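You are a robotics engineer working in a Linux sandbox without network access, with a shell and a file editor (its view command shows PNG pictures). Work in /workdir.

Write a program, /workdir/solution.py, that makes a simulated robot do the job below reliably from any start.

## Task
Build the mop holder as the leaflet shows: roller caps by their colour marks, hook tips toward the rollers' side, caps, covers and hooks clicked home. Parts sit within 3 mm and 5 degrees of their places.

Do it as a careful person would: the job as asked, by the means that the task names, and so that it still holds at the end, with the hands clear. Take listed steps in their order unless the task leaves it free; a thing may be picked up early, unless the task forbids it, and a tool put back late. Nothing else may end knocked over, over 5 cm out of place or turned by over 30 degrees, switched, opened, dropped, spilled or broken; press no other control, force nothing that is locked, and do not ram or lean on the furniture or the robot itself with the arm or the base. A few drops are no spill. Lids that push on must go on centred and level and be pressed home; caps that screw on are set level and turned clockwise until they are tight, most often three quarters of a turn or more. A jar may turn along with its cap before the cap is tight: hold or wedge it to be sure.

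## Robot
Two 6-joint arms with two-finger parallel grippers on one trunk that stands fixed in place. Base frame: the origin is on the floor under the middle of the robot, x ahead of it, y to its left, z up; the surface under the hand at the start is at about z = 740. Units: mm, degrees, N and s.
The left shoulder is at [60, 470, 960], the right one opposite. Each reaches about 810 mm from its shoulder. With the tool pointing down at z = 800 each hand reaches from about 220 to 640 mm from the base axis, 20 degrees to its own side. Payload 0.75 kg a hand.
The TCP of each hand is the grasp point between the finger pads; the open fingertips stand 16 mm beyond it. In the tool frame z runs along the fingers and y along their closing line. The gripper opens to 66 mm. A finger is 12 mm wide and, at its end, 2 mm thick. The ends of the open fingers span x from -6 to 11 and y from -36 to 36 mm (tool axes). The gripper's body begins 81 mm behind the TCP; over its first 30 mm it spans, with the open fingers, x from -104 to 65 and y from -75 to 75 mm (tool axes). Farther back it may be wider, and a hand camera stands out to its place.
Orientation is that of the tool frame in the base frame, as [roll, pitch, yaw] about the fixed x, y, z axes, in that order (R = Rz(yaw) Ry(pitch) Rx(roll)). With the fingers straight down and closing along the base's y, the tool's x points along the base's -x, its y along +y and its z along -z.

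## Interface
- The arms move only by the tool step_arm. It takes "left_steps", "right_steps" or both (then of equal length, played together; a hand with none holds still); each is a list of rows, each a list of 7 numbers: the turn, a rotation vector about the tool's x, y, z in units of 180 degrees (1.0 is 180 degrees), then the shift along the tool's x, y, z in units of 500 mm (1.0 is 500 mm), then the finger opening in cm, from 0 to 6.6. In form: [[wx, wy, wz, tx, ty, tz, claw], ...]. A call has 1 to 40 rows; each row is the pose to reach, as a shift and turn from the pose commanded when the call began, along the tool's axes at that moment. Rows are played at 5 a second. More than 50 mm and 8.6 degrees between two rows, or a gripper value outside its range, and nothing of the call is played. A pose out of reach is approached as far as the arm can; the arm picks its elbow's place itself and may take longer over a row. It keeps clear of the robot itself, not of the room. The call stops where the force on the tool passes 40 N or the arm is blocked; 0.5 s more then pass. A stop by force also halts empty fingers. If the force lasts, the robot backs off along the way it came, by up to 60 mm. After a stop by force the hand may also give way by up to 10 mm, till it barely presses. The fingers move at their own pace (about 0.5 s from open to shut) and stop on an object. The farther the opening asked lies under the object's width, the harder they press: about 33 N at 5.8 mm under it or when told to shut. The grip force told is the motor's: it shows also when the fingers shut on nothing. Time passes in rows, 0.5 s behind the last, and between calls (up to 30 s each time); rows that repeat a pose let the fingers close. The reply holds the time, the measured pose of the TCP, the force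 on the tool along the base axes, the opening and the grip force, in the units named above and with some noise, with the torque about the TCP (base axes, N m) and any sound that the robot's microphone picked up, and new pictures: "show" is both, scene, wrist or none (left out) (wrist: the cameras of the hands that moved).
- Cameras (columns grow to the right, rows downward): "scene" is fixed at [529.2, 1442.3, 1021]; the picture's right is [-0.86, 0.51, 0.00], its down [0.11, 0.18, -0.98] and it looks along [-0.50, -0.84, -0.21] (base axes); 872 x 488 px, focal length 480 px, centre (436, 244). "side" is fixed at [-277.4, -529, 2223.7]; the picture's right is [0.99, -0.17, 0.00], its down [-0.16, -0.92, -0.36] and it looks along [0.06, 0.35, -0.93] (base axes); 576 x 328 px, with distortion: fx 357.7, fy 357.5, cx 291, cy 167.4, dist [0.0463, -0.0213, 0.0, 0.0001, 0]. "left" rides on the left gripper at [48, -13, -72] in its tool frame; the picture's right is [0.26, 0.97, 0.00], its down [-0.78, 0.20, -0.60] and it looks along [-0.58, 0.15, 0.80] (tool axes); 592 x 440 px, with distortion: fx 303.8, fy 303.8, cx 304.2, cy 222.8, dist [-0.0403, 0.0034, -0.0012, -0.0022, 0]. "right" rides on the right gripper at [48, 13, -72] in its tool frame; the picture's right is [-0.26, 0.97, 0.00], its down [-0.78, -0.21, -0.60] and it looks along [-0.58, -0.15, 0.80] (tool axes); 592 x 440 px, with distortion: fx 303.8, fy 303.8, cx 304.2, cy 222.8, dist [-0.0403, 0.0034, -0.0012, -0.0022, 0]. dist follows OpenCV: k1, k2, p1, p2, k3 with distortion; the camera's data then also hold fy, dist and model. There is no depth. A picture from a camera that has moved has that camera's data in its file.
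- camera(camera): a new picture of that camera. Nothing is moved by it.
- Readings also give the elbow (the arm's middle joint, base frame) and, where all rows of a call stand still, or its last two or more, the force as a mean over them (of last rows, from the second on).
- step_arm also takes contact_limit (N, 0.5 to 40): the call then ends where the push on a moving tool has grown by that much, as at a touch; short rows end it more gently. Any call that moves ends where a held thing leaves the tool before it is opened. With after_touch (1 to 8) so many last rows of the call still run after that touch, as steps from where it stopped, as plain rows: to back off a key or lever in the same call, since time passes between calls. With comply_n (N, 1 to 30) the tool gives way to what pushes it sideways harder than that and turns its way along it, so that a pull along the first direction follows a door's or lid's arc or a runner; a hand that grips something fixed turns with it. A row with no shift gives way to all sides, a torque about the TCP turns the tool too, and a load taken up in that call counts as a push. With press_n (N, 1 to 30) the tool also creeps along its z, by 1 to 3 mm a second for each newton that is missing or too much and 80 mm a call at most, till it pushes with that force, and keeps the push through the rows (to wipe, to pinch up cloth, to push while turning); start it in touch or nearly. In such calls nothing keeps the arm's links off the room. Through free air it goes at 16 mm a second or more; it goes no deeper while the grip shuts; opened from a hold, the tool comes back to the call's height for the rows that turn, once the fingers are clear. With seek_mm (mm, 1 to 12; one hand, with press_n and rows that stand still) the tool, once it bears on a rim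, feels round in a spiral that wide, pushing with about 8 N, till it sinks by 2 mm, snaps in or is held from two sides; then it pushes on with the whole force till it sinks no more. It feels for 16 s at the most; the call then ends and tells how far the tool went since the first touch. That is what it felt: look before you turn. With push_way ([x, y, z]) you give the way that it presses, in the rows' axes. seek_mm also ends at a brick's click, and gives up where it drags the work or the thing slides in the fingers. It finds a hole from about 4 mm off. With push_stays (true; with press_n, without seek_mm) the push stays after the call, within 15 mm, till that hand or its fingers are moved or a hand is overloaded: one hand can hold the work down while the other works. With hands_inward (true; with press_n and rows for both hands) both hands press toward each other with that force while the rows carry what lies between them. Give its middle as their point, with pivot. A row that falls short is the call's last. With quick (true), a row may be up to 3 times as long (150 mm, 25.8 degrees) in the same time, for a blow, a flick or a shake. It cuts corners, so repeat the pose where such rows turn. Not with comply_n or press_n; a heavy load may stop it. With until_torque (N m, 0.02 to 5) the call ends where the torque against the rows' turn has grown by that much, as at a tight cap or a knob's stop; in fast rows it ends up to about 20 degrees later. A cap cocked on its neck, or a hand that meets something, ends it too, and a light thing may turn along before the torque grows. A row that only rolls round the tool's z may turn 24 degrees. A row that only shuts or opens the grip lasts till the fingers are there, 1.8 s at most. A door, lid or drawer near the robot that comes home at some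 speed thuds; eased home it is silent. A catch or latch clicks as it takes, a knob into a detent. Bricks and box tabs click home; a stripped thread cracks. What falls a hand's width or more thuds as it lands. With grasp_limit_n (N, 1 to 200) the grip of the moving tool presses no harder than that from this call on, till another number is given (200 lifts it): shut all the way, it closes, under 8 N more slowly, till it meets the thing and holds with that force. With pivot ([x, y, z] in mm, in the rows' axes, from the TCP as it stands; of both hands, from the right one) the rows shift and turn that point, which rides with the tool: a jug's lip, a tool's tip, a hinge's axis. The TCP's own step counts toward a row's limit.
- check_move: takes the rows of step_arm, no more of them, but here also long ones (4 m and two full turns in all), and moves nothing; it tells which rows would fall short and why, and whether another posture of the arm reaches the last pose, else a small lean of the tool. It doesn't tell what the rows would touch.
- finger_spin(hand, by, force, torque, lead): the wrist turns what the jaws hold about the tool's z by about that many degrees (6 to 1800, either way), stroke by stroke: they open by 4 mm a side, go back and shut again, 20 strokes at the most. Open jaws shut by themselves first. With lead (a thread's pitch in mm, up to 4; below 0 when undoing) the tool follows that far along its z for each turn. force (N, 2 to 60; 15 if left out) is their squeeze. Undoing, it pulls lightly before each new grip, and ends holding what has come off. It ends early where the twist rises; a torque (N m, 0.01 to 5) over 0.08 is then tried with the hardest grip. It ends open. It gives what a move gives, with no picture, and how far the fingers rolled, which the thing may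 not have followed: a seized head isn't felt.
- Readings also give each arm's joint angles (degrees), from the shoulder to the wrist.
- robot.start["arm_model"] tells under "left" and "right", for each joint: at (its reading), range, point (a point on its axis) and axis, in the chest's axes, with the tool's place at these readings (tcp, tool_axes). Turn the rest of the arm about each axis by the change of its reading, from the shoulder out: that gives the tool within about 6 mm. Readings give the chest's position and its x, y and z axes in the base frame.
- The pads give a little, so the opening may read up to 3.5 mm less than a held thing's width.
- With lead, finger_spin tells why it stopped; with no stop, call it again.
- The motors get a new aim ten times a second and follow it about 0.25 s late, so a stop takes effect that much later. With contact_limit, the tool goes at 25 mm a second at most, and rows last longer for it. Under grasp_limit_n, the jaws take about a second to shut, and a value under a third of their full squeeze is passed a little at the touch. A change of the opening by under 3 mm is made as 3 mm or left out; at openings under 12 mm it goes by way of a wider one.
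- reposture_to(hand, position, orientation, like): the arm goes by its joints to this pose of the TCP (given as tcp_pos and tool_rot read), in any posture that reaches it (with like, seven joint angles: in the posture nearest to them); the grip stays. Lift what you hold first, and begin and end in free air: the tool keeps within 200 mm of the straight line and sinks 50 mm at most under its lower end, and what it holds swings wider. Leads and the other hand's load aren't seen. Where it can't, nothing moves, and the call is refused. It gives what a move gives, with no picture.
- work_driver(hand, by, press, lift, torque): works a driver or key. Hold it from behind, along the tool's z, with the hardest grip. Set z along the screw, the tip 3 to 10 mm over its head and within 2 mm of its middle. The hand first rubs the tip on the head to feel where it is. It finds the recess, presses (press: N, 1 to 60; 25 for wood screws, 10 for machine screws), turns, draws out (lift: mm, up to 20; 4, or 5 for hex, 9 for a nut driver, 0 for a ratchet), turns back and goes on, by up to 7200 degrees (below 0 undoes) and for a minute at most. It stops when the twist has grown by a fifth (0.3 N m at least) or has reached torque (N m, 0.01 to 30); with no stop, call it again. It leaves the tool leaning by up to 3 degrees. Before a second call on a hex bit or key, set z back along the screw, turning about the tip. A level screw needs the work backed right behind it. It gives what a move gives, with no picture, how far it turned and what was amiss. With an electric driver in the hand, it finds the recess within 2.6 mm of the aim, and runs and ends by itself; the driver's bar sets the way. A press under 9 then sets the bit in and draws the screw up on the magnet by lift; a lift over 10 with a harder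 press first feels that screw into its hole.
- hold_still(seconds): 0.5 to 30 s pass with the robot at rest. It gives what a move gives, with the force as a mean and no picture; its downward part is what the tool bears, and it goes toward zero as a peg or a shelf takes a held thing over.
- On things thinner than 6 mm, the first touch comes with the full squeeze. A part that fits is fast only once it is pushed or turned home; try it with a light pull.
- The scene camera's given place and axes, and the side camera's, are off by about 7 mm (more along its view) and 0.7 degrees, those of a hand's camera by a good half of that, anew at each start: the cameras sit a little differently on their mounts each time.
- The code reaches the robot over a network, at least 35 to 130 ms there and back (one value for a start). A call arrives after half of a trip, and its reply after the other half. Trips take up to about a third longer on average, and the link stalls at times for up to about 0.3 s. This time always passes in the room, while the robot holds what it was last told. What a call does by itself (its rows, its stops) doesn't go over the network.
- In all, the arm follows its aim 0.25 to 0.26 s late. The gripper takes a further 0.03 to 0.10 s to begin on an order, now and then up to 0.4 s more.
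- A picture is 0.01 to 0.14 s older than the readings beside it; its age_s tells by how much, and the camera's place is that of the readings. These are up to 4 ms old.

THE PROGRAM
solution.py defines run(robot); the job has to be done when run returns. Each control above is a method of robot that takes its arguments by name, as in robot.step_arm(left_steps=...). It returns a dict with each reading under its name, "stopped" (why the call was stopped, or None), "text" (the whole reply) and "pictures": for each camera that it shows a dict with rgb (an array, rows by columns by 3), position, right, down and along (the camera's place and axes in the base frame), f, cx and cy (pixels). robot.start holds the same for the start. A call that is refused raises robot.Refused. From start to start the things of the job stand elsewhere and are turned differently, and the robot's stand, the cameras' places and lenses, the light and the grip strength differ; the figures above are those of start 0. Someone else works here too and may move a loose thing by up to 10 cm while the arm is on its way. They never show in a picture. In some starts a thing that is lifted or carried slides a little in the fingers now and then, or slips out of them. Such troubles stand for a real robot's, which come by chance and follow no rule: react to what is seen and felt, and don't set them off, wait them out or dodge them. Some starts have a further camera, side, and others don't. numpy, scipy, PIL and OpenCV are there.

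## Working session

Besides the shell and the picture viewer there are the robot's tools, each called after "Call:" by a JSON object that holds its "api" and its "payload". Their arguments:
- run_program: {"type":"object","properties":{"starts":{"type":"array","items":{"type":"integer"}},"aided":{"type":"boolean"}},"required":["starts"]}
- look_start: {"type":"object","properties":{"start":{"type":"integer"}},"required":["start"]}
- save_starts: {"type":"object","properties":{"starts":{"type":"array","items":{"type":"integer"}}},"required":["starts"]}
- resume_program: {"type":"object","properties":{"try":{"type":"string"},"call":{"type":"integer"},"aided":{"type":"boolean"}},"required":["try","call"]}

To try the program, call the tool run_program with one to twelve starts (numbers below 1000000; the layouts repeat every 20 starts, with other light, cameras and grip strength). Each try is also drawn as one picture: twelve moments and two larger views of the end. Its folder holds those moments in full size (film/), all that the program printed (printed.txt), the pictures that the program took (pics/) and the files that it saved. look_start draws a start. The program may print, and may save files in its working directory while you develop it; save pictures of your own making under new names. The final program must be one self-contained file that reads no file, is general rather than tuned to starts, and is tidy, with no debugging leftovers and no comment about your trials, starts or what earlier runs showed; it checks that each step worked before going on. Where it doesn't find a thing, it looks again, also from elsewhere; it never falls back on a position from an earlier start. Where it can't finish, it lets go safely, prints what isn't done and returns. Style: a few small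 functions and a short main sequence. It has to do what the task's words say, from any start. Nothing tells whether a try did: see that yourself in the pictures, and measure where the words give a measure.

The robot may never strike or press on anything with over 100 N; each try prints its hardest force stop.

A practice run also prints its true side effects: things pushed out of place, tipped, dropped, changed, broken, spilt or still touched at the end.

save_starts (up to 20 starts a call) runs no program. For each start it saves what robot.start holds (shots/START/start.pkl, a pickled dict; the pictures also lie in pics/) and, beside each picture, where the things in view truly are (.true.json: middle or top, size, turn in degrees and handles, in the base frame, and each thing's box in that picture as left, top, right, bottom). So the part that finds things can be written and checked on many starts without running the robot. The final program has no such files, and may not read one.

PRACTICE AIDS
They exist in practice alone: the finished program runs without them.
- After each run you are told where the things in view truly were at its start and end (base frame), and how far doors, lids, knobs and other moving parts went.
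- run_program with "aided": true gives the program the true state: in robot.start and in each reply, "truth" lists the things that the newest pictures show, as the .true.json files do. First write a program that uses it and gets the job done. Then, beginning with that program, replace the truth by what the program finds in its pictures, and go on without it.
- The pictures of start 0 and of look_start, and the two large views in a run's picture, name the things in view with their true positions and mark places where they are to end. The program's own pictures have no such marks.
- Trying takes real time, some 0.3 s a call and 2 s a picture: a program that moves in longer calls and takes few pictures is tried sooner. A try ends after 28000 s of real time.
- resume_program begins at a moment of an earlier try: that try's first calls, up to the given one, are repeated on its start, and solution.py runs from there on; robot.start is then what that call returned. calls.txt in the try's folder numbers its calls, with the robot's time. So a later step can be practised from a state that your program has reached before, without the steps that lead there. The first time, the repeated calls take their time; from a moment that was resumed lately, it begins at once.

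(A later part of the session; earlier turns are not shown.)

View /workdir/v/g0.png

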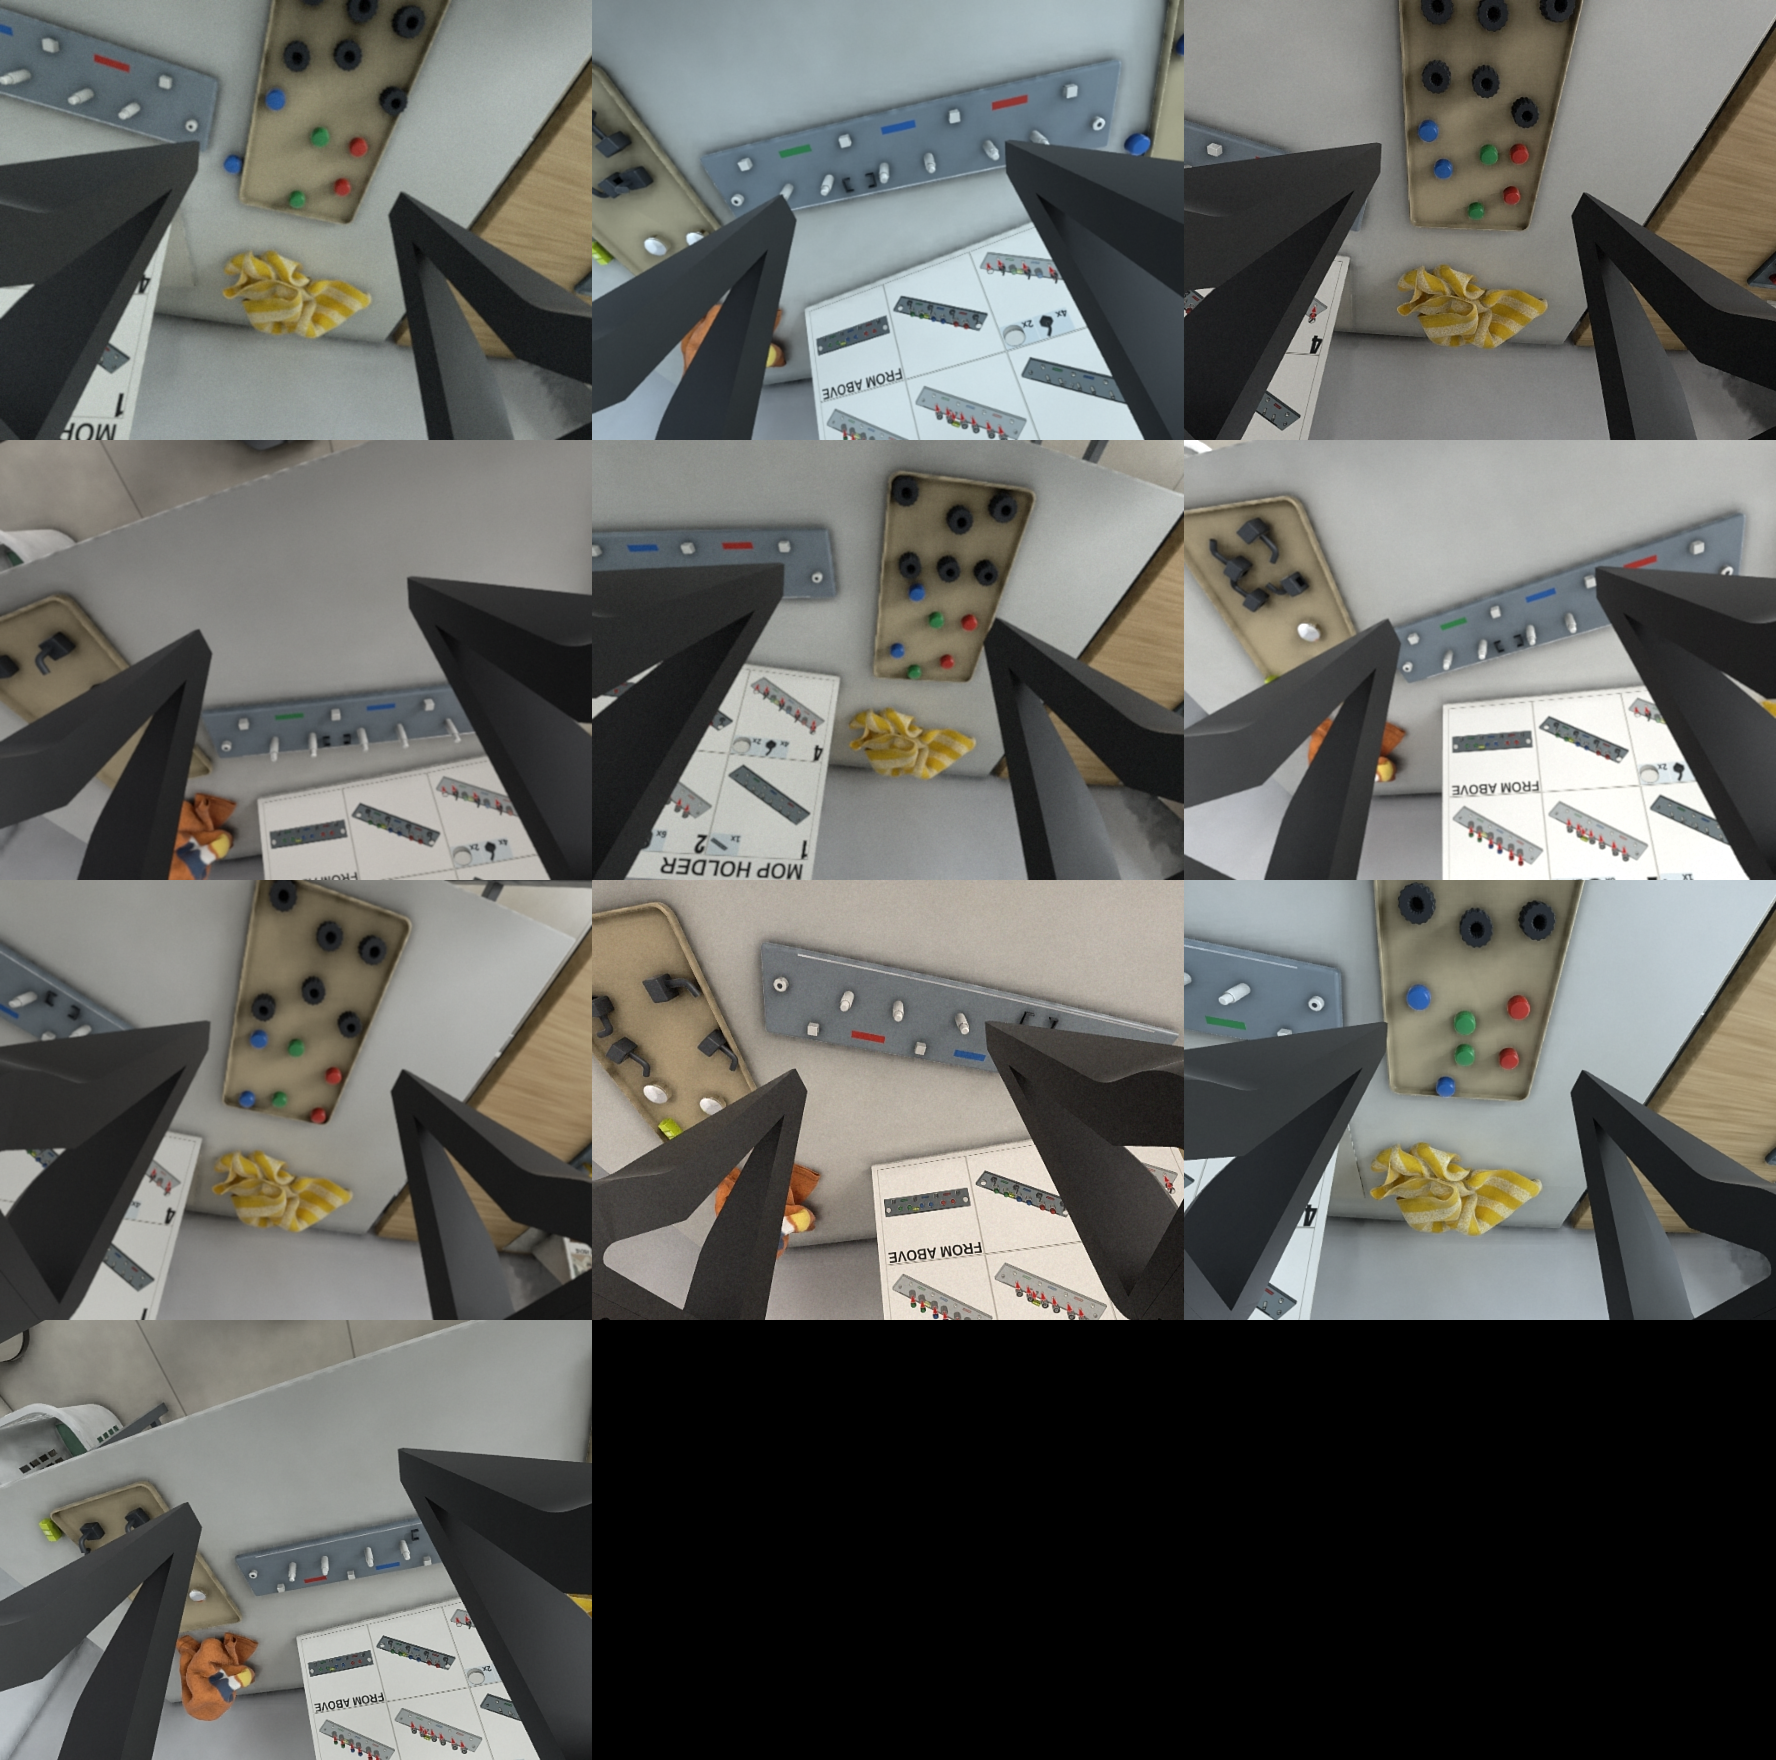

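View /workdir/v/side.png

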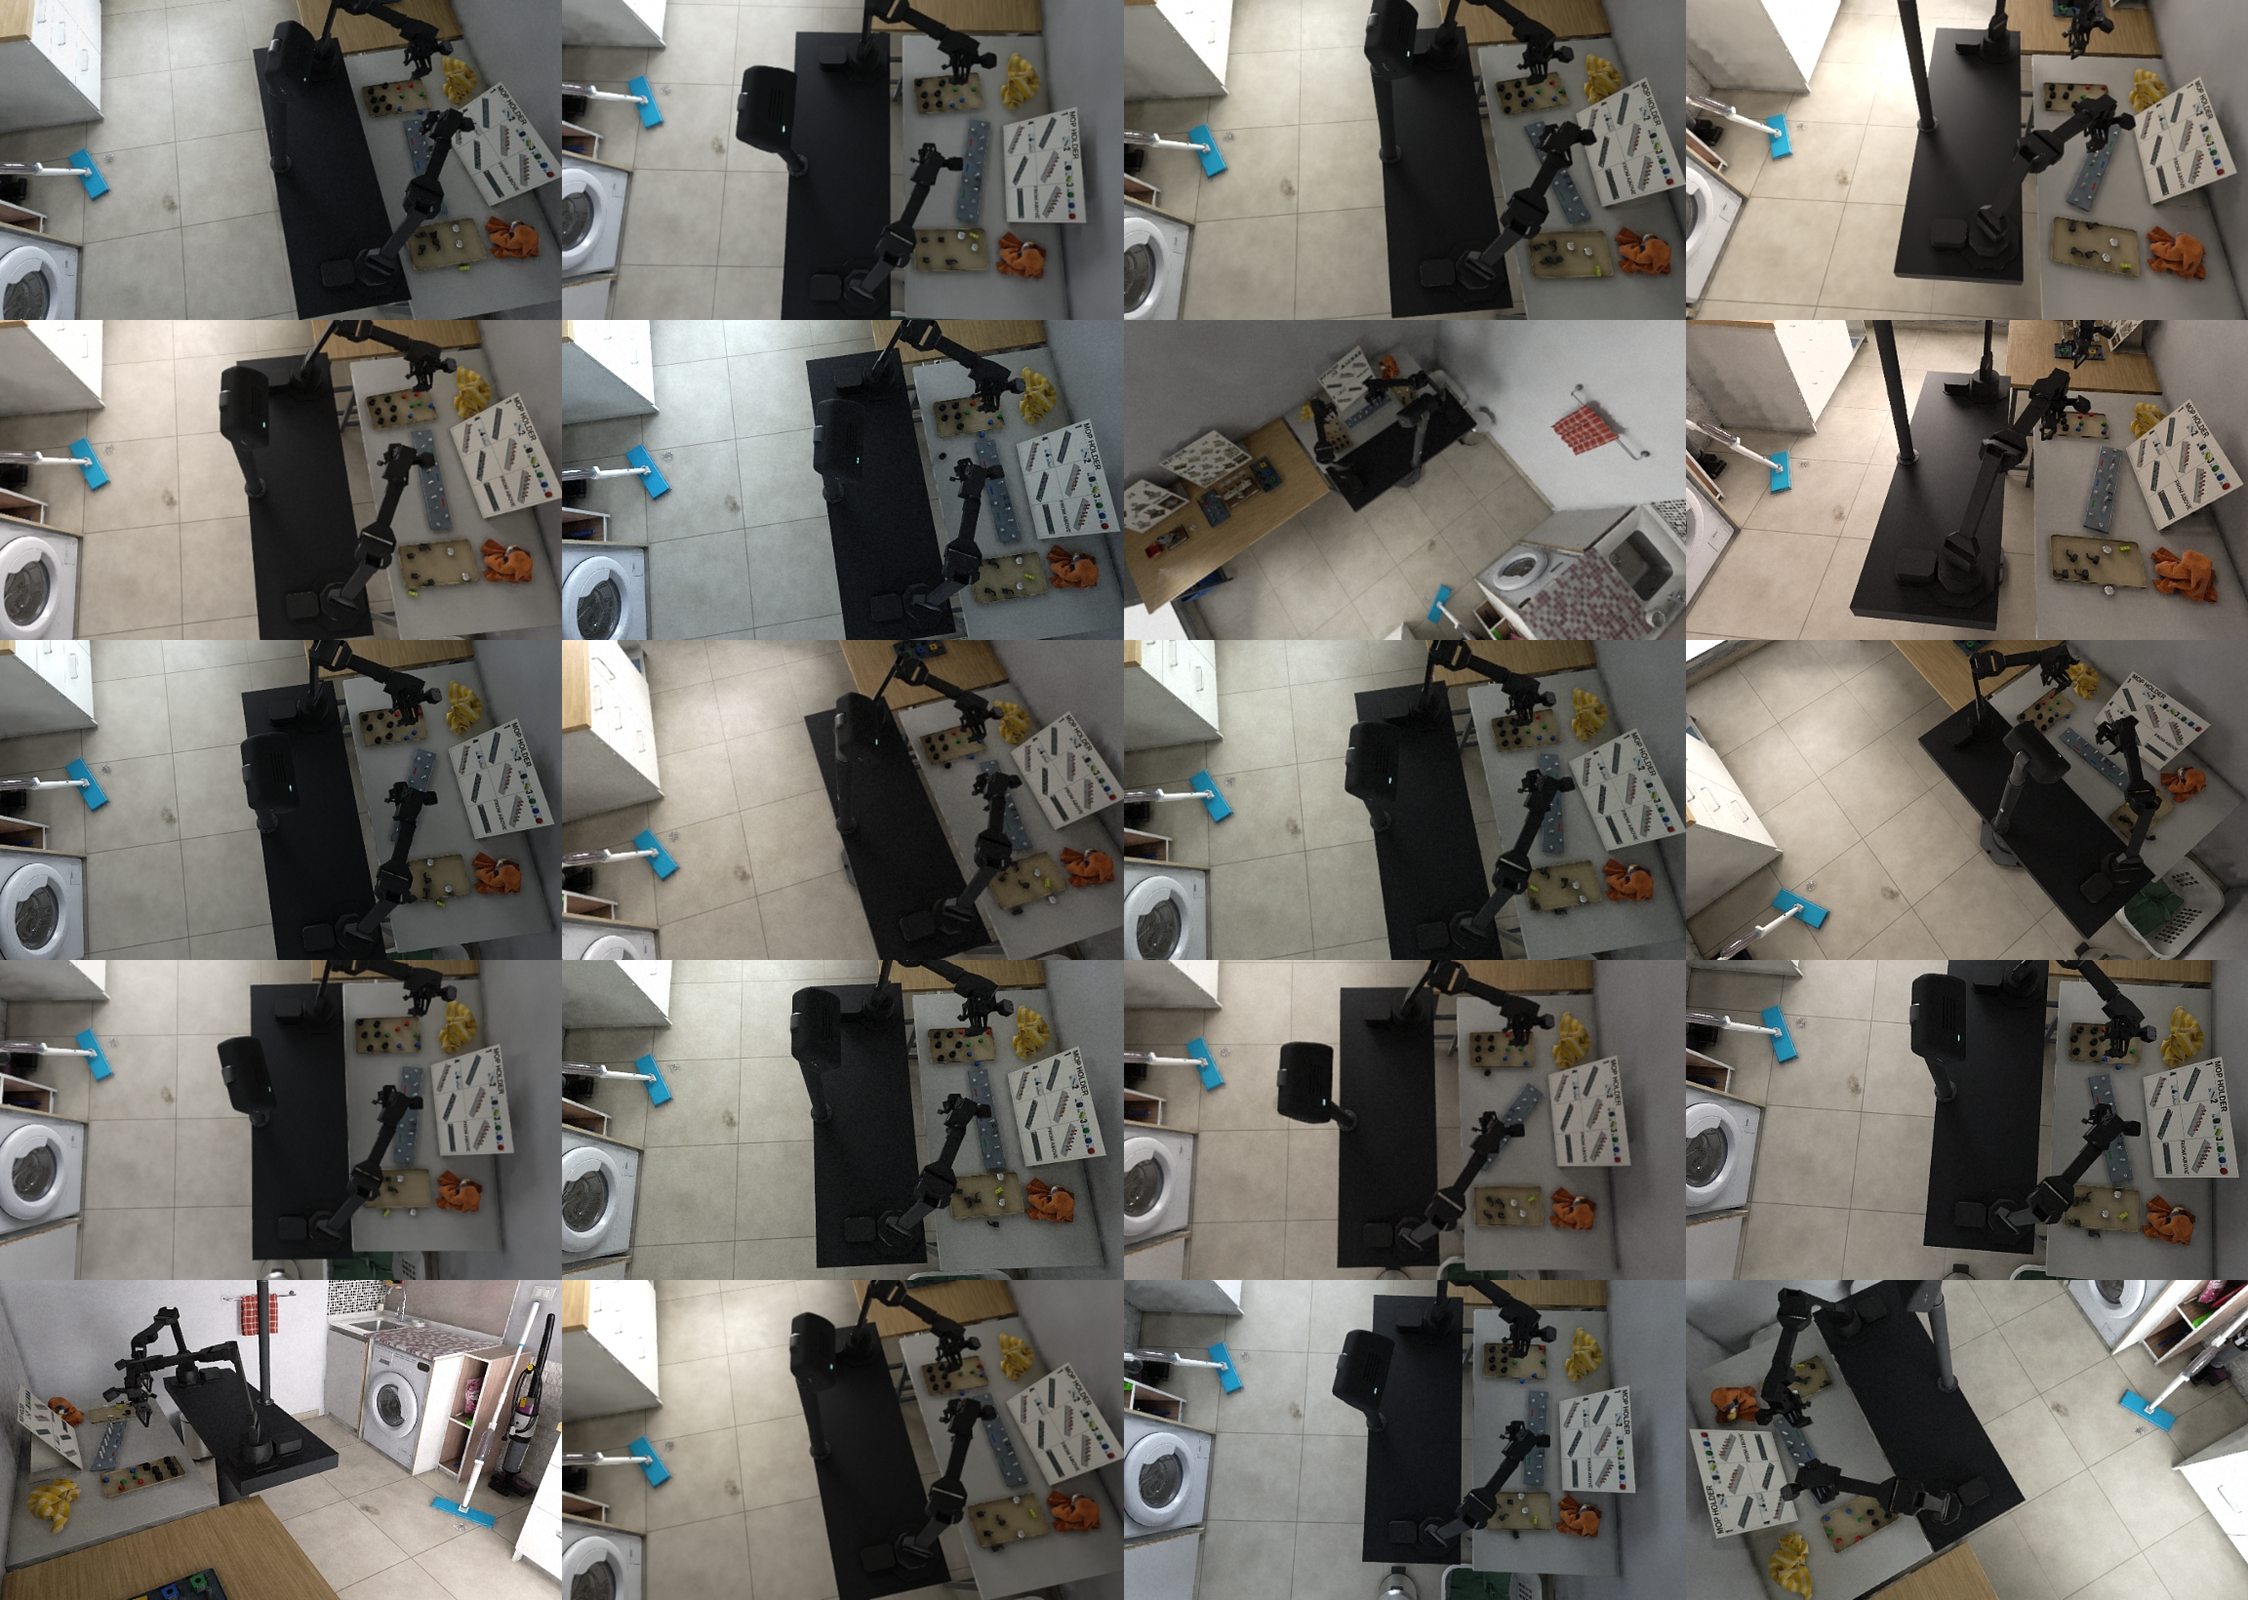

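```bash
cd /workdir; cat > tab.py <<'E'
import json,glob,pickle
for s in range(20):
    T={}
    for f in glob.glob(f'shots/{s}/pics/*.true.json'):
        for t in json.load(open(f))['things']:
            T[(t['name'],tuple(t['centre']))]=t
    st=pickle.load(open(f'shots/{s}/start.pkl','rb'))
    print('---',s,st['left_tcp_pos'],st['right_tcp_pos'],st['chest position'],[k for k in st if isinstance(st[k],dict) and 'rgb' in st[k]], st['left']['f'],st['right']['f'], st['arm_model']['left']['point'][1])
    out={}
    for (n,c),t in T.items():
        out.setdefault(n,[]).append('(%d,%d,%d y%d t%d)'%(*c,t['yaw'],t['tilt']))
    for n in out:
        if 'roller' in n: continue
        print('  ',n,' '.join(out[n]))
E
python3 tab.py
```

```text
Traceback (most recent call last):
  File "/workdir/tab.py", line 8, in <module>
    print('---',s,st['left_tcp_pos'],st['right_tcp_pos'],st['chest position'],[k for k in st if isinstance(st[k],dict) and 'rgb' in st[k]], st['left']['f'],st['right']['f'], st['arm_model']['left']['point'][1])
                                                                                                                                            ~~^^^^^^^^
KeyError: 'left'
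```

```bash
cd /workdir; sed -i "s/\[k for k in st if isinstance(st\[k\],dict) and 'rgb' in st\[k\]\], st\['left'\]\['f'\],st\['right'\]\['f'\]/list(st['pictures']),st['pictures']['left']['f'],st['pictures']['right']['f']/" tab.py; python3 tab.py
```

```text
--- 0 [354.1, 222.6, 1041.6] [347.0, -69.1, 1003.1] [-0.1, -0.0, 960.0] ['scene', 'right', 'left', 'side'] 303.8 303.8 [60.0, 470.0, 0.0]
   mop holder plate (427,-80,763 y-94 t0)
   spirit level (444,-530,747 y176 t0)
   cloth hook (310,-377,755 y-173 t90) (297,-437,755 y-122 t90)
--- 1 [380.7, 328.4, 1022.5] [287.9, -27.4, 952.4] [-0.3, 0.0, 960.0] ['scene', 'right', 'left', 'side'] 303.8 303.8 [60.0, 470.0, 0.0]
   mop holder plate (548,14,763 y-100 t0)
   spirit level (535,-268,751 y-19 t0)
   cloth hook (330,-292,766 y-82 t0) (333,-372,766 y-98 t0)
--- 2 [310.4, 172.0, 1060.1] [328.8, -131.6, 1020.0] [-0.0, -0.1, 959.9] ['scene', 'right', 'left', 'side'] 303.8 303.8 [60.0, 470.0, 0.0]
   mop holder plate (475,-92,763 y-78 t0)
   spirit level (535,-502,751 y-94 t0)
   cloth hook (340,-396,755 y21 t90) (350,-453,755 y-149 t90)
--- 3 [349.4, 230.2, 1045.5] [388.6, -153.2, 980.1] [-0.1, -0.0, 959.9] ['scene', 'right', 'left', 'side'] 303.8 303.8 [60.0, 470.0, 0.0]
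   mop holder plate (491,-85,763 y65 t0)
   spirit level (539,-507,751 y179 t0)
   cloth hook (372,-371,755 y81 t90) (380,-472,755 y-18 t90)
--- 4 [464.6, 321.6, 978.5] [285.1, -53.7, 1029.6] [-0.1, 0.1, 960.1] ['scene', 'right', 'left', 'side'] 303.8 303.8 [60.0, 470.0, 0.0]
   mop holder plate (553,-15,763 y89 t0)
   spirit level (376,-481,747 y-19 t0)
   cloth hook (396,-335,766 y-84 t0) (396,-415,766 y-100 t0)
--- 5 [384.8, 232.3, 1018.7] [281.6, -68.7, 952.0] [0.0, -0.1, 960.0] ['scene', 'right', 'left', 'side'] 303.8 303.8 [60.0, 470.0, 0.0]
   mop holder plate (500,-80,763 y-89 t0)
   spirit level (541,-456,751 y-28 t0)
   cloth hook (341,-378,755 y1 t90) (371,-491,755 y-28 t90)
--- 6 [332.2, 333.8, 1083.6] [289.5, -8.5, 1011.0] [-0.1, -0.1, 960.0] ['scene', 'right', 'left', 'side'] 303.8 303.8 [60.0, 470.0, 0.0]
   mop holder plate (441,31,763 y91 t0)
   spirit level (482,-291,751 y18 t0)
   cloth hook (310,-261,755 y178 t90) (304,-342,755 y167 t90)
--- 7 [418.1, 373.8, 1068.1] [288.3, -31.1, 1050.7] [-0.1, 0.1, 960.1] ['scene', 'right', 'left', 'side'] 303.8 303.8 [60.0, 470.0, 0.0]
   mop holder plate (573,14,763 y-105 t0)
   spirit level (600,-275,751 y15 t0)
   cloth hook (415,-321,755 y141 t90) (378,-392,755 y-174 t90)
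--- 8 [342.3, 301.5, 1051.1] [288.0, -25.7, 951.9] [0.1, -0.0, 959.9] ['scene', 'right', 'left', 'side'] 303.8 303.8 [60.0, 470.0, 0.0]
   mop holder plate (458,36,763 y-118 t0)
   spirit level (462,-433,747 y148 t0)
   cloth hook (348,-257,755 y11 t90) (345,-400,755 y35 t89)
--- 9 [396.8, 199.2, 973.6] [336.6, -109.1, 951.6] [0.1, 0.0, 960.0] ['scene', 'right', 'left', 'side'] 303.8 303.8 [60.0, 470.0, 0.0]
   mop holder plate (533,-81,763 y-97 t0)
   spirit level (529,-464,751 y63 t0)
   cloth hook (369,-389,755 y39 t90) (352,-535,751 y-168 t90)
--- 10 [375.8, 290.2, 1009.1] [351.5, -43.3, 1026.7] [0.1, -0.0, 960.0] ['scene', 'right', 'left', 'side'] 303.8 303.8 [60.0, 470.0, 0.0]
   mop holder plate (550,-15,763 y78 t0)
   spirit level (382,-369,751 y142 t0)
   cloth hook (446,-320,755 y-56 t90) (373,-428,755 y107 t90)
--- 11 [327.7, 307.5, 1063.7] [351.3, -42.3, 995.0] [-0.0, 0.1, 960.0] ['scene', 'right', 'left', 'side'] 303.8 303.8 [60.0, 470.0, 0.0]
   mop holder plate (435,-35,763 y-84 t0)
   spirit level (384,-309,751 y-20 t0)
   cloth hook (296,-335,766 y-84 t0) (296,-415,766 y-100 t0)
--- 12 [408.0, 408.1, 1010.9] [289.0, 12.6, 950.6] [-0.0, -0.1, 960.1] ['scene', 'right', 'left', 'side'] 303.8 303.8 [60.0, 470.0, 0.0]
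   mop holder plate (474,8,763 y-99 t0)
   spirit level (351,-431,747 y-129 t0)
   cloth hook (308,-261,755 y-5 t90) (301,-349,755 y-172 t90)
--- 13 [347.1, 234.1, 1082.3] [278.1, -81.2, 952.6] [0.0, -0.0, 959.8] ['scene', 'right', 'left', 'side'] 303.8 303.8 [60.0, 470.0, 0.0]
   mop holder plate (516,-27,763 y-88 t0)
   spirit level (518,-348,751 y-153 t0)
   cloth hook (345,-340,755 y169 t90) (389,-389,755 y-77 t90)
--- 14 [454.1, 301.4, 1014.2] [344.2, -81.6, 990.0] [-0.1, -0.1, 959.9] ['scene', 'right', 'left', 'side'] 303.8 303.8 [60.0, 470.0, 0.0]
   mop holder plate (506,-24,763 y51 t0)
   spirit level (595,-347,751 y22 t0)
   cloth hook (416,-357,755 y-55 t90) (398,-413,755 y144 t90)
--- 15 [377.8, 179.2, 982.3] [329.6, -129.5, 988.8] [0.0, -0.1, 960.1] ['scene', 'right', 'left', 'side'] 303.8 303.8 [60.0, 470.0, 0.0]
   mop holder plate (484,-84,763 y-76 t0)
   spirit level (544,-439,751 y-139 t0)
   cloth hook (356,-403,755 y-110 t90) (347,-482,755 y-173 t90)
--- 16 [417.3, 273.0, 988.3] [337.0, -107.5, 975.3] [0.2, -0.0, 960.0] ['scene', 'right', 'left', 'side'] 303.8 303.8 [60.0, 470.0, 0.0]
   mop holder plate (541,-78,763 y-105 t0)
   spirit level (451,-475,751 y7 t0)
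   cloth hook (361,-362,755 y-12 t90) (387,-471,755 y64 t90)
--- 17 [362.7, 207.8, 982.3] [266.9, -113.4, 1077.7] [-0.0, -0.1, 959.9] ['scene', 'right', 'left', 'side'] 303.8 303.8 [60.0, 470.0, 0.0]
   mop holder plate (595,-73,763 y-90 t0)
   spirit level (605,-425,751 y-78 t0)
   cloth hook (396,-385,766 y-84 t0) (396,-465,766 y-100 t0)
--- 18 [325.3, 263.3, 1074.9] [341.1, -93.1, 972.8] [0.1, 0.0, 960.0] ['scene', 'right', 'left', 'side'] 303.8 303.8 [60.0, 470.0, 0.0]
   mop holder plate (542,-34,763 y-94 t0)
   spirit level (526,-414,751 y81 t0)
   cloth hook (353,-356,755 y-8 t90) (386,-403,755 y39 t90)
--- 19 [359.8, 212.9, 1026.0] [346.0, -73.9, 1003.9] [-0.0, 0.0, 960.1] ['scene', 'right', 'left', 'side'] 303.8 303.8 [60.0, 470.0, 0.0]
   mop holder plate (507,-28,763 y-87 t0)
   spirit level (345,-444,751 y159 t0)
   cloth hook (286,-303,755 y19 t90) (296,-415,766 y-100 t0)
```

```bash
cd /workdir; cat > solution.py <<'E'
import os, sys, pickle
import numpy as np
from scipy.spatial.transform import Rotation as Rot

def pose(r, h):
    return np.array(r[h+'_tcp_pos'], float), Rot.from_euler('xyz', r[h+'_tool_rot'], degrees=True).as_matrix()

def down(yaw=0, pitch=0, roll=0):
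    return Rot.from_euler('xyz', [roll, pitch, yaw], degrees=True).as_matrix() @ np.diag([-1., 1, -1])

class A:
    def __init__(s, robot):
        s.robot = robot; s.r = robot.start; s.log = [robot.start]
    def go(s, h, p, R, claw=6.6, show=None, **kw):
        p0, R0 = pose(s.r, h)
        d = R0.T @ (np.array(p) - p0); w = Rot.from_matrix(R0.T @ R).as_rotvec(degrees=True)
        n = int(max(np.linalg.norm(d)/35, np.linalg.norm(w)/8, 1)) + 1
        rows = [[*(w*k/n/180), *(d*k/n/500), claw] for k in list(range(1, n+1)) + [n]]
        if show: kw['show'] = show
        s.r = s.robot.step_arm(**{h+'_steps': rows}, **kw); s.log.append(s.r)
        print(h, np.round(p), s.r[h+'_tcp_pos'], s.r[h+'_tool_rot'], s.r[h+'_force'], s.r['stopped'])
        return s.r

def run(robot):
    print(os.getcwd(), os.listdir('.'), sys.path)
    print([x for x in dir(robot) if not x.startswith('_')])
    a = A(robot)
    a.go('left', [350, 300, 1000], down())
    print(a.r['text'])
    a.go('right', [480, -130, 1000], down(0, -10), show='wrist')
    print(a.r['text'])
    a.go('right', [530, -200, 1000], down(0, -20), show='wrist')
    a.go('right', [540, -100, 1000], down(0, -20), show='wrist')
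    a.go('right', [530, -200, 900], down(0, -20), show='wrist')
    a.go('right', [540, -100, 900], down(0, -20), show='wrist')
    a.go('right', [440, -100, 900], down(0, 10), show='wrist')
    a.go('right', [440, -200, 830], down(0, 0), show='wrist')
    a.go('right', [440, -100, 830], down(0, 0), show='wrist')
    a.go('right', [440, -420, 900], down(0, 0), show='wrist')
    a.go('right', [360, -410, 820], down(0, 0), show='wrist')
    a.go('right', [460, -480, 820], down(0, 0), show='wrist')
    a.go('left', [350, 280, 820], down(), show='wrist')
    a.go('left', [470, 300, 800], down(), show='wrist')
    pickle.dump(a.log, open('log.pkl', 'wb'))
E
```

```text
(no output)
```

Call:
{"api": "run_program", "payload": {"starts": [0], "aided": true}}

```text
start 0: the program ran to its end; ended at 23 s after 14 calls; force stops 0; side effects: none; picture: runs/003_start0/film.png
truly, at the start (base frame, mm): mop holder plate middle [427.0, -80.0, 763.0], turned -94.0 degrees; rubber roller middle [290.0, 325.0, 756.0], turned 90.0 degrees; rubber roller middle [290.0, 275.0, 756.0], turned 90.0 degrees; rubber roller middle [290.0, 225.0, 756.0], turned 90.0 degrees; rubber roller middle [365.0, 342.0, 756.0], turned 143.0 degrees; rubber roller middle [335.0, 276.0, 756.0], turned 8.0 degrees; rubber roller middle [350.0, 225.0, 756.0], turned 90.0 degrees; spirit level middle [444.0, -530.0, 747.0], turned 176.0 degrees; red roller cap middle [490.0, 325.0, 752.0], turned 90.0 degrees; red roller cap middle [430.0, 325.0, 752.0], turned 90.0 degrees; blue roller cap middle [495.0, 176.0, 748.0], turned 105.0 degrees; blue roller cap middle [400.0, 213.0, 752.0], turned -95.0 degrees; green roller cap middle [524.0, 270.0, 752.0], turned -152.0 degrees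; green roller cap middle [430.0, 275.0, 752.0], turned 90.0 degrees; cloth hook middle [310.0, -377.0, 755.0], turned -173.0 degrees; cloth hook middle [297.0, -437.0, 755.0], turned -122.0 degrees
truly, at the end (base frame, mm): mop holder plate middle [427.0, -80.0, 763.0], turned -94.0 degrees; rubber roller middle [290.0, 325.0, 756.0], turned 90.0 degrees; rubber roller middle [290.0, 275.0, 756.0], turned 90.0 degrees; rubber roller middle [290.0, 225.0, 756.0], turned 90.0 degrees; rubber roller middle [365.0, 342.0, 756.0], turned 143.0 degrees; rubber roller middle [335.0, 276.0, 756.0], turned 8.0 degrees; rubber roller middle [350.0, 225.0, 756.0], turned 90.0 degrees; spirit level middle [444.0, -530.0, 747.0], turned 176.0 degrees; red roller cap middle [490.0, 325.0, 752.0], turned 90.0 degrees; red roller cap middle [430.0, 325.0, 752.0], turned 90.0 degrees; blue roller cap middle [495.0, 176.0, 748.0], turned 105.0 degrees; blue roller cap middle [400.0, 213.0, 752.0], turned -95.0 degrees; green roller cap middle [524.0, 270.0, 752.0], turned -152.0 degrees; green roller cap middle [430.0, 275.0, 752.0], turned 90.0 degrees; cloth hook middle [310.0, -377.0, 755.0], turned -173.0 degrees; cloth hook middle [297.0, -437.0, 755.0], turned -122.0 degrees
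.0
left_finger_force: 0.1
left_joint angles: [30.4, -1.9, 0.0, 104.7, 0.2, 78.2, 30.3]
left_elbow: [103.0, 445.0, 1262.0]
right_tcp_pos: [347.1, -69.1, 1003.2]
right_tool_rot: [-179.4, -0.4, -179.9]
right_force: [-0.6, -1.0, -0.5]
right_wrist_torque: [-0.02, 0.0, 0.0]
right_gripper_width: 66.0
right_finger_force: 0.1
right_joint angles: [54.4, 28.5, 0.0, 60.0, 0.0, 92.2, 54.3]
right_elbow: [173.8, -311.1, 1195.1]
left joints allow a turn about the tool's z of: [200.0, -140.0]
chest position: [-0.1, -0.0, 960.0]
chest axes: [[1.0, 0.0, 0.0], [0.0, 1.0, 0.0], [0.0, 0.0, 1.0]]
right [ 480 -130 1000] [476.9, -130.8, 1003.8] [179.6, 9.5, 179.8] [-6.6, -5.2, -1.5] None
clock: 3.2
left_tcp_pos: [351.5, 299.4, 995.5]
left_tool_rot: [179.6, -0.9, -180.0]
left_force: [4.1, -2.9, 2.1]
left_wrist_torque: [0.05, 0.2, 0.01]
left_gripper_width: 66.0
left_finger_force: 0.1
left_joint angles: [30.2, -2.0, 0.0, 104.9, 0.2, 78.1, 30.2]
left_elbow: [102.1, 445.0, 1262.1]
right_tcp_pos: [476.9, -130.8, 1003.8]
right_tool_rot: [179.6, 9.5, 179.8]
right_force: [-6.6, -5.2, -1.5]
right_wrist_torque: [-0.07, 0.17, -0.03]
right_gripper_width: 66.0
right_finger_force: 0.0
right_joint angles: [41.3, 32.7, 0.0, 53.3, -6.0, 86.6, 41.5]
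right_elbow: [219.0, -330.0, 1179.9]
right joints allow a turn about the tool's z of: [130.0, -210.0]
chest position: [-0.1, -0.0, 960.0]
chest axes: [[1.0, 0.0, 0.0], [0.0, 1.0, 0.0], [0.0, 0.0, 1.0]]
right [ 530 -200 1000] [533.8, -197.3, 980.7] [-179.1, 18.7, -179.7] [7.5, 6.3, 1.4] None
right [ 540 -100 1000] [539.6, -101.5, 1021.5] [178.9, 21.7, 179.9] [-8.5, -7.3, -3.3] None
right [ 530 -200  900] [525.8, -200.8, 883.3] [-179.0, 18.5, -180.0] [6.0, 5.0, -1.9] None
right [ 540 -100  900] [540.1, -100.3, 917.8] [179.0, 21.6, 179.9] [-6.5, -7.2, -1.2] None
right [ 440 -100  900] [441.8, -98.6, 901.5] [-180.0, -9.2, 179.7] [-2.9, -2.6, 0.0] None
right [ 440 -200  830] [435.3, -202.5, 813.6] [-179.2, -2.5, 179.9] [5.6, 4.2, -3.4] None
right [ 440 -100  830] [442.5, -99.4, 848.9] [179.1, 1.8, -179.8] [-6.2, -5.8, -0.7] None
right [ 440 -420  900] [439.6, -418.7, 887.1] [179.8, -1.5, -179.8] [3.3, 0.3, -2.5] None
right [ 360 -410  820] [359.9, -410.0, 823.5] [-179.9, 0.4, 180.0] [5.9, 0.9, -1.9] None
right [ 460 -480  820] [460.1, -478.8, 827.7] [179.6, 1.5, 179.9] [-4.1, -0.1, 0.7] None
left [350 280 820] [354.9, 274.9, 830.3] [-179.1, 1.3, 179.8] [0.9, -0.7, 2.4] None
left [470 300 800] [463.8, 302.0, 797.3] [-180.0, -0.3, -179.9] [-6.4, 1.4, 0.6] None
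```

```bash
cd /workdir; ls -R runs/003_start0 | head -60; head -c 1500 runs/003_start0/printed.txt; cat runs/003_start0/calls.txt | cut -c1-200 | head -5
```

```text
runs/003_start0:
calls.txt
film
film.png
log.pkl
pics
printed.txt
solution.py

runs/003_start0/film:
00_0s.png
01_0s.png
02_6s.png
03_6s.png
04_12s.png
05_12s.png
06_18s.png
07_18s.png
08_23s.png
09_23s.png
10_23s.png
11_23s.png

runs/003_start0/pics:
000_left.json
000_left.png
000_right.json
000_right.png
000_scene.json
000_scene.png
000_side.json
000_side.png
002_right.json
002_right.png
003_right.json
003_right.png
004_right.json
004_right.png
006_right.json
006_right.png
007_right.json
007_right.png
008_right.json
008_right.png
009_right.json
009_right.png
011_right.json
011_right.png
012_right.json
012_right.png
013_right.json
013_right.png
015_right.json
015_right.png
016_left.json
016_left.png
017_left.json
017_left.png
['Refused', 'start']
left [ 350  300 1000] [351.9, 298.3, 995.3] [179.6, -0.9, -180.0] [4.6, -4.0, 0.9] None
clock: 1.4
left_tcp_pos: [351.9, 298.3, 995.3]
left_tool_rot: [179.6, -0.9, -180.0]
left_force: [4.6, -4.0, 0.9]
left_wrist_torque: [0.08, 0.19, 0.02]
left_gripper_width: 66.0
left_finger_force: 0.1
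left_joint angles: [30.4, -1.9, 0.0, 104.7, 0.2, 78.2, 30.3]
left_elbow: [103.0, 445.0, 1262.0]
right_tcp_pos: [347.1, -69.1, 1003.2]
right_tool_rot: [-179.4, -0.4, -179.9]
right_force: [-0.6, -1.0, -0.5]
right_wrist_torque: [-0.02, 0.0, 0.0]
right_gripper_width: 66.0
right_finger_force: 0.1
right_joint angles: [54.4, 28.5, 0.0, 60.0, 0.0, 92.2, 54.3]
right_elbow: [173.8, -311.1, 1195.1]
left joints allow a turn about the tool's z of: [200.0, -140.0]
chest position: [-0.1, -0.0, 960.0]
chest axes: [[1.0, 0.0, 0.0], [0.0, 1.0, 0.0], [0.0, 0.0, 1.0]]
right [ 480 -130 1000] [476.9, -130.8, 1003.8] [179.6, 9.5, 179.8] [-6.6, -5.2, -1.5] None
clock: 3.2
left_tcp_pos: [351.5, 299.4, 995.5]
left_tool_rot: [179.6, -0.9, -180.0]1 1.4 s step_arm
2 3.2 s step_arm
3 4.6 s step_arm
4 6.0 s step_arm
5 7.8 s step_arm
```

View /workdir/runs/003_start0/film.png

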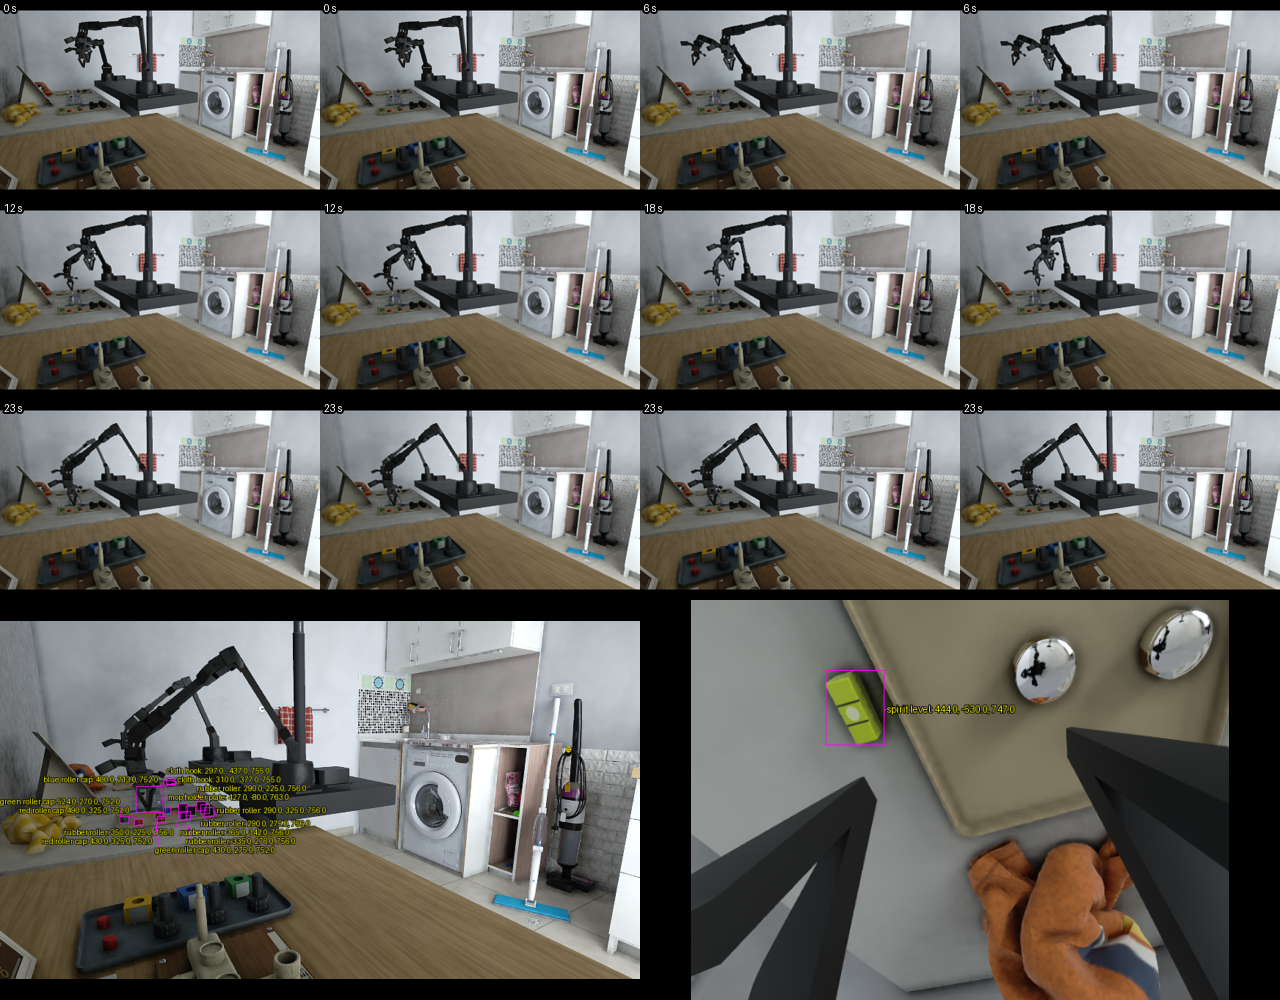

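```bash
cd /workdir; cat > mont.py <<'E'
import sys
from PIL import Image, ImageDraw
def mont(out, files, cols=3, scale=1, rot=False, crop=None):
    ims=[]
    for f in files:
        im=Image.open(f).convert('RGB') if isinstance(f,str) else Image.fromarray(f)
        if crop: im=im.crop(crop)
        if rot: im=im.rotate(180)
        if scale!=1: im=im.resize((int(im.width*scale),int(im.height*scale)),Image.BICUBIC)
        if isinstance(f,str): ImageDraw.Draw(im).text((3,3),f.split('/')[-1],fill=(255,255,0))
        ims.append(im)
    w=max(i.width for i in ims);h=max(i.height for i in ims)
    W=Image.new('RGB',(w*min(cols,len(ims)),h*((len(ims)+cols-1)//cols)))
    for k,im in enumerate(ims): W.paste(im,((k%cols)*w,(k//cols)*h))
    W.save(out)
if __name__=='__main__':
    mont(sys.argv[1], sys.argv[4:], int(sys.argv[2]), float(sys.argv[3]))
E
python3 -c "
from mont import mont
d='runs/003_start0/pics/'
mont('v/a.png',[d+f'{i:03d}_right.png' for i in (3,4,6,7)],2,1.7,True)
mont('v/b.png',[d+f'{i:03d}_right.png' for i in (8,9,11,12,13,15)]+[d+'016_left.png',d+'017_left.png'],3,1.1,False)
"
```

```text
(no output)
```

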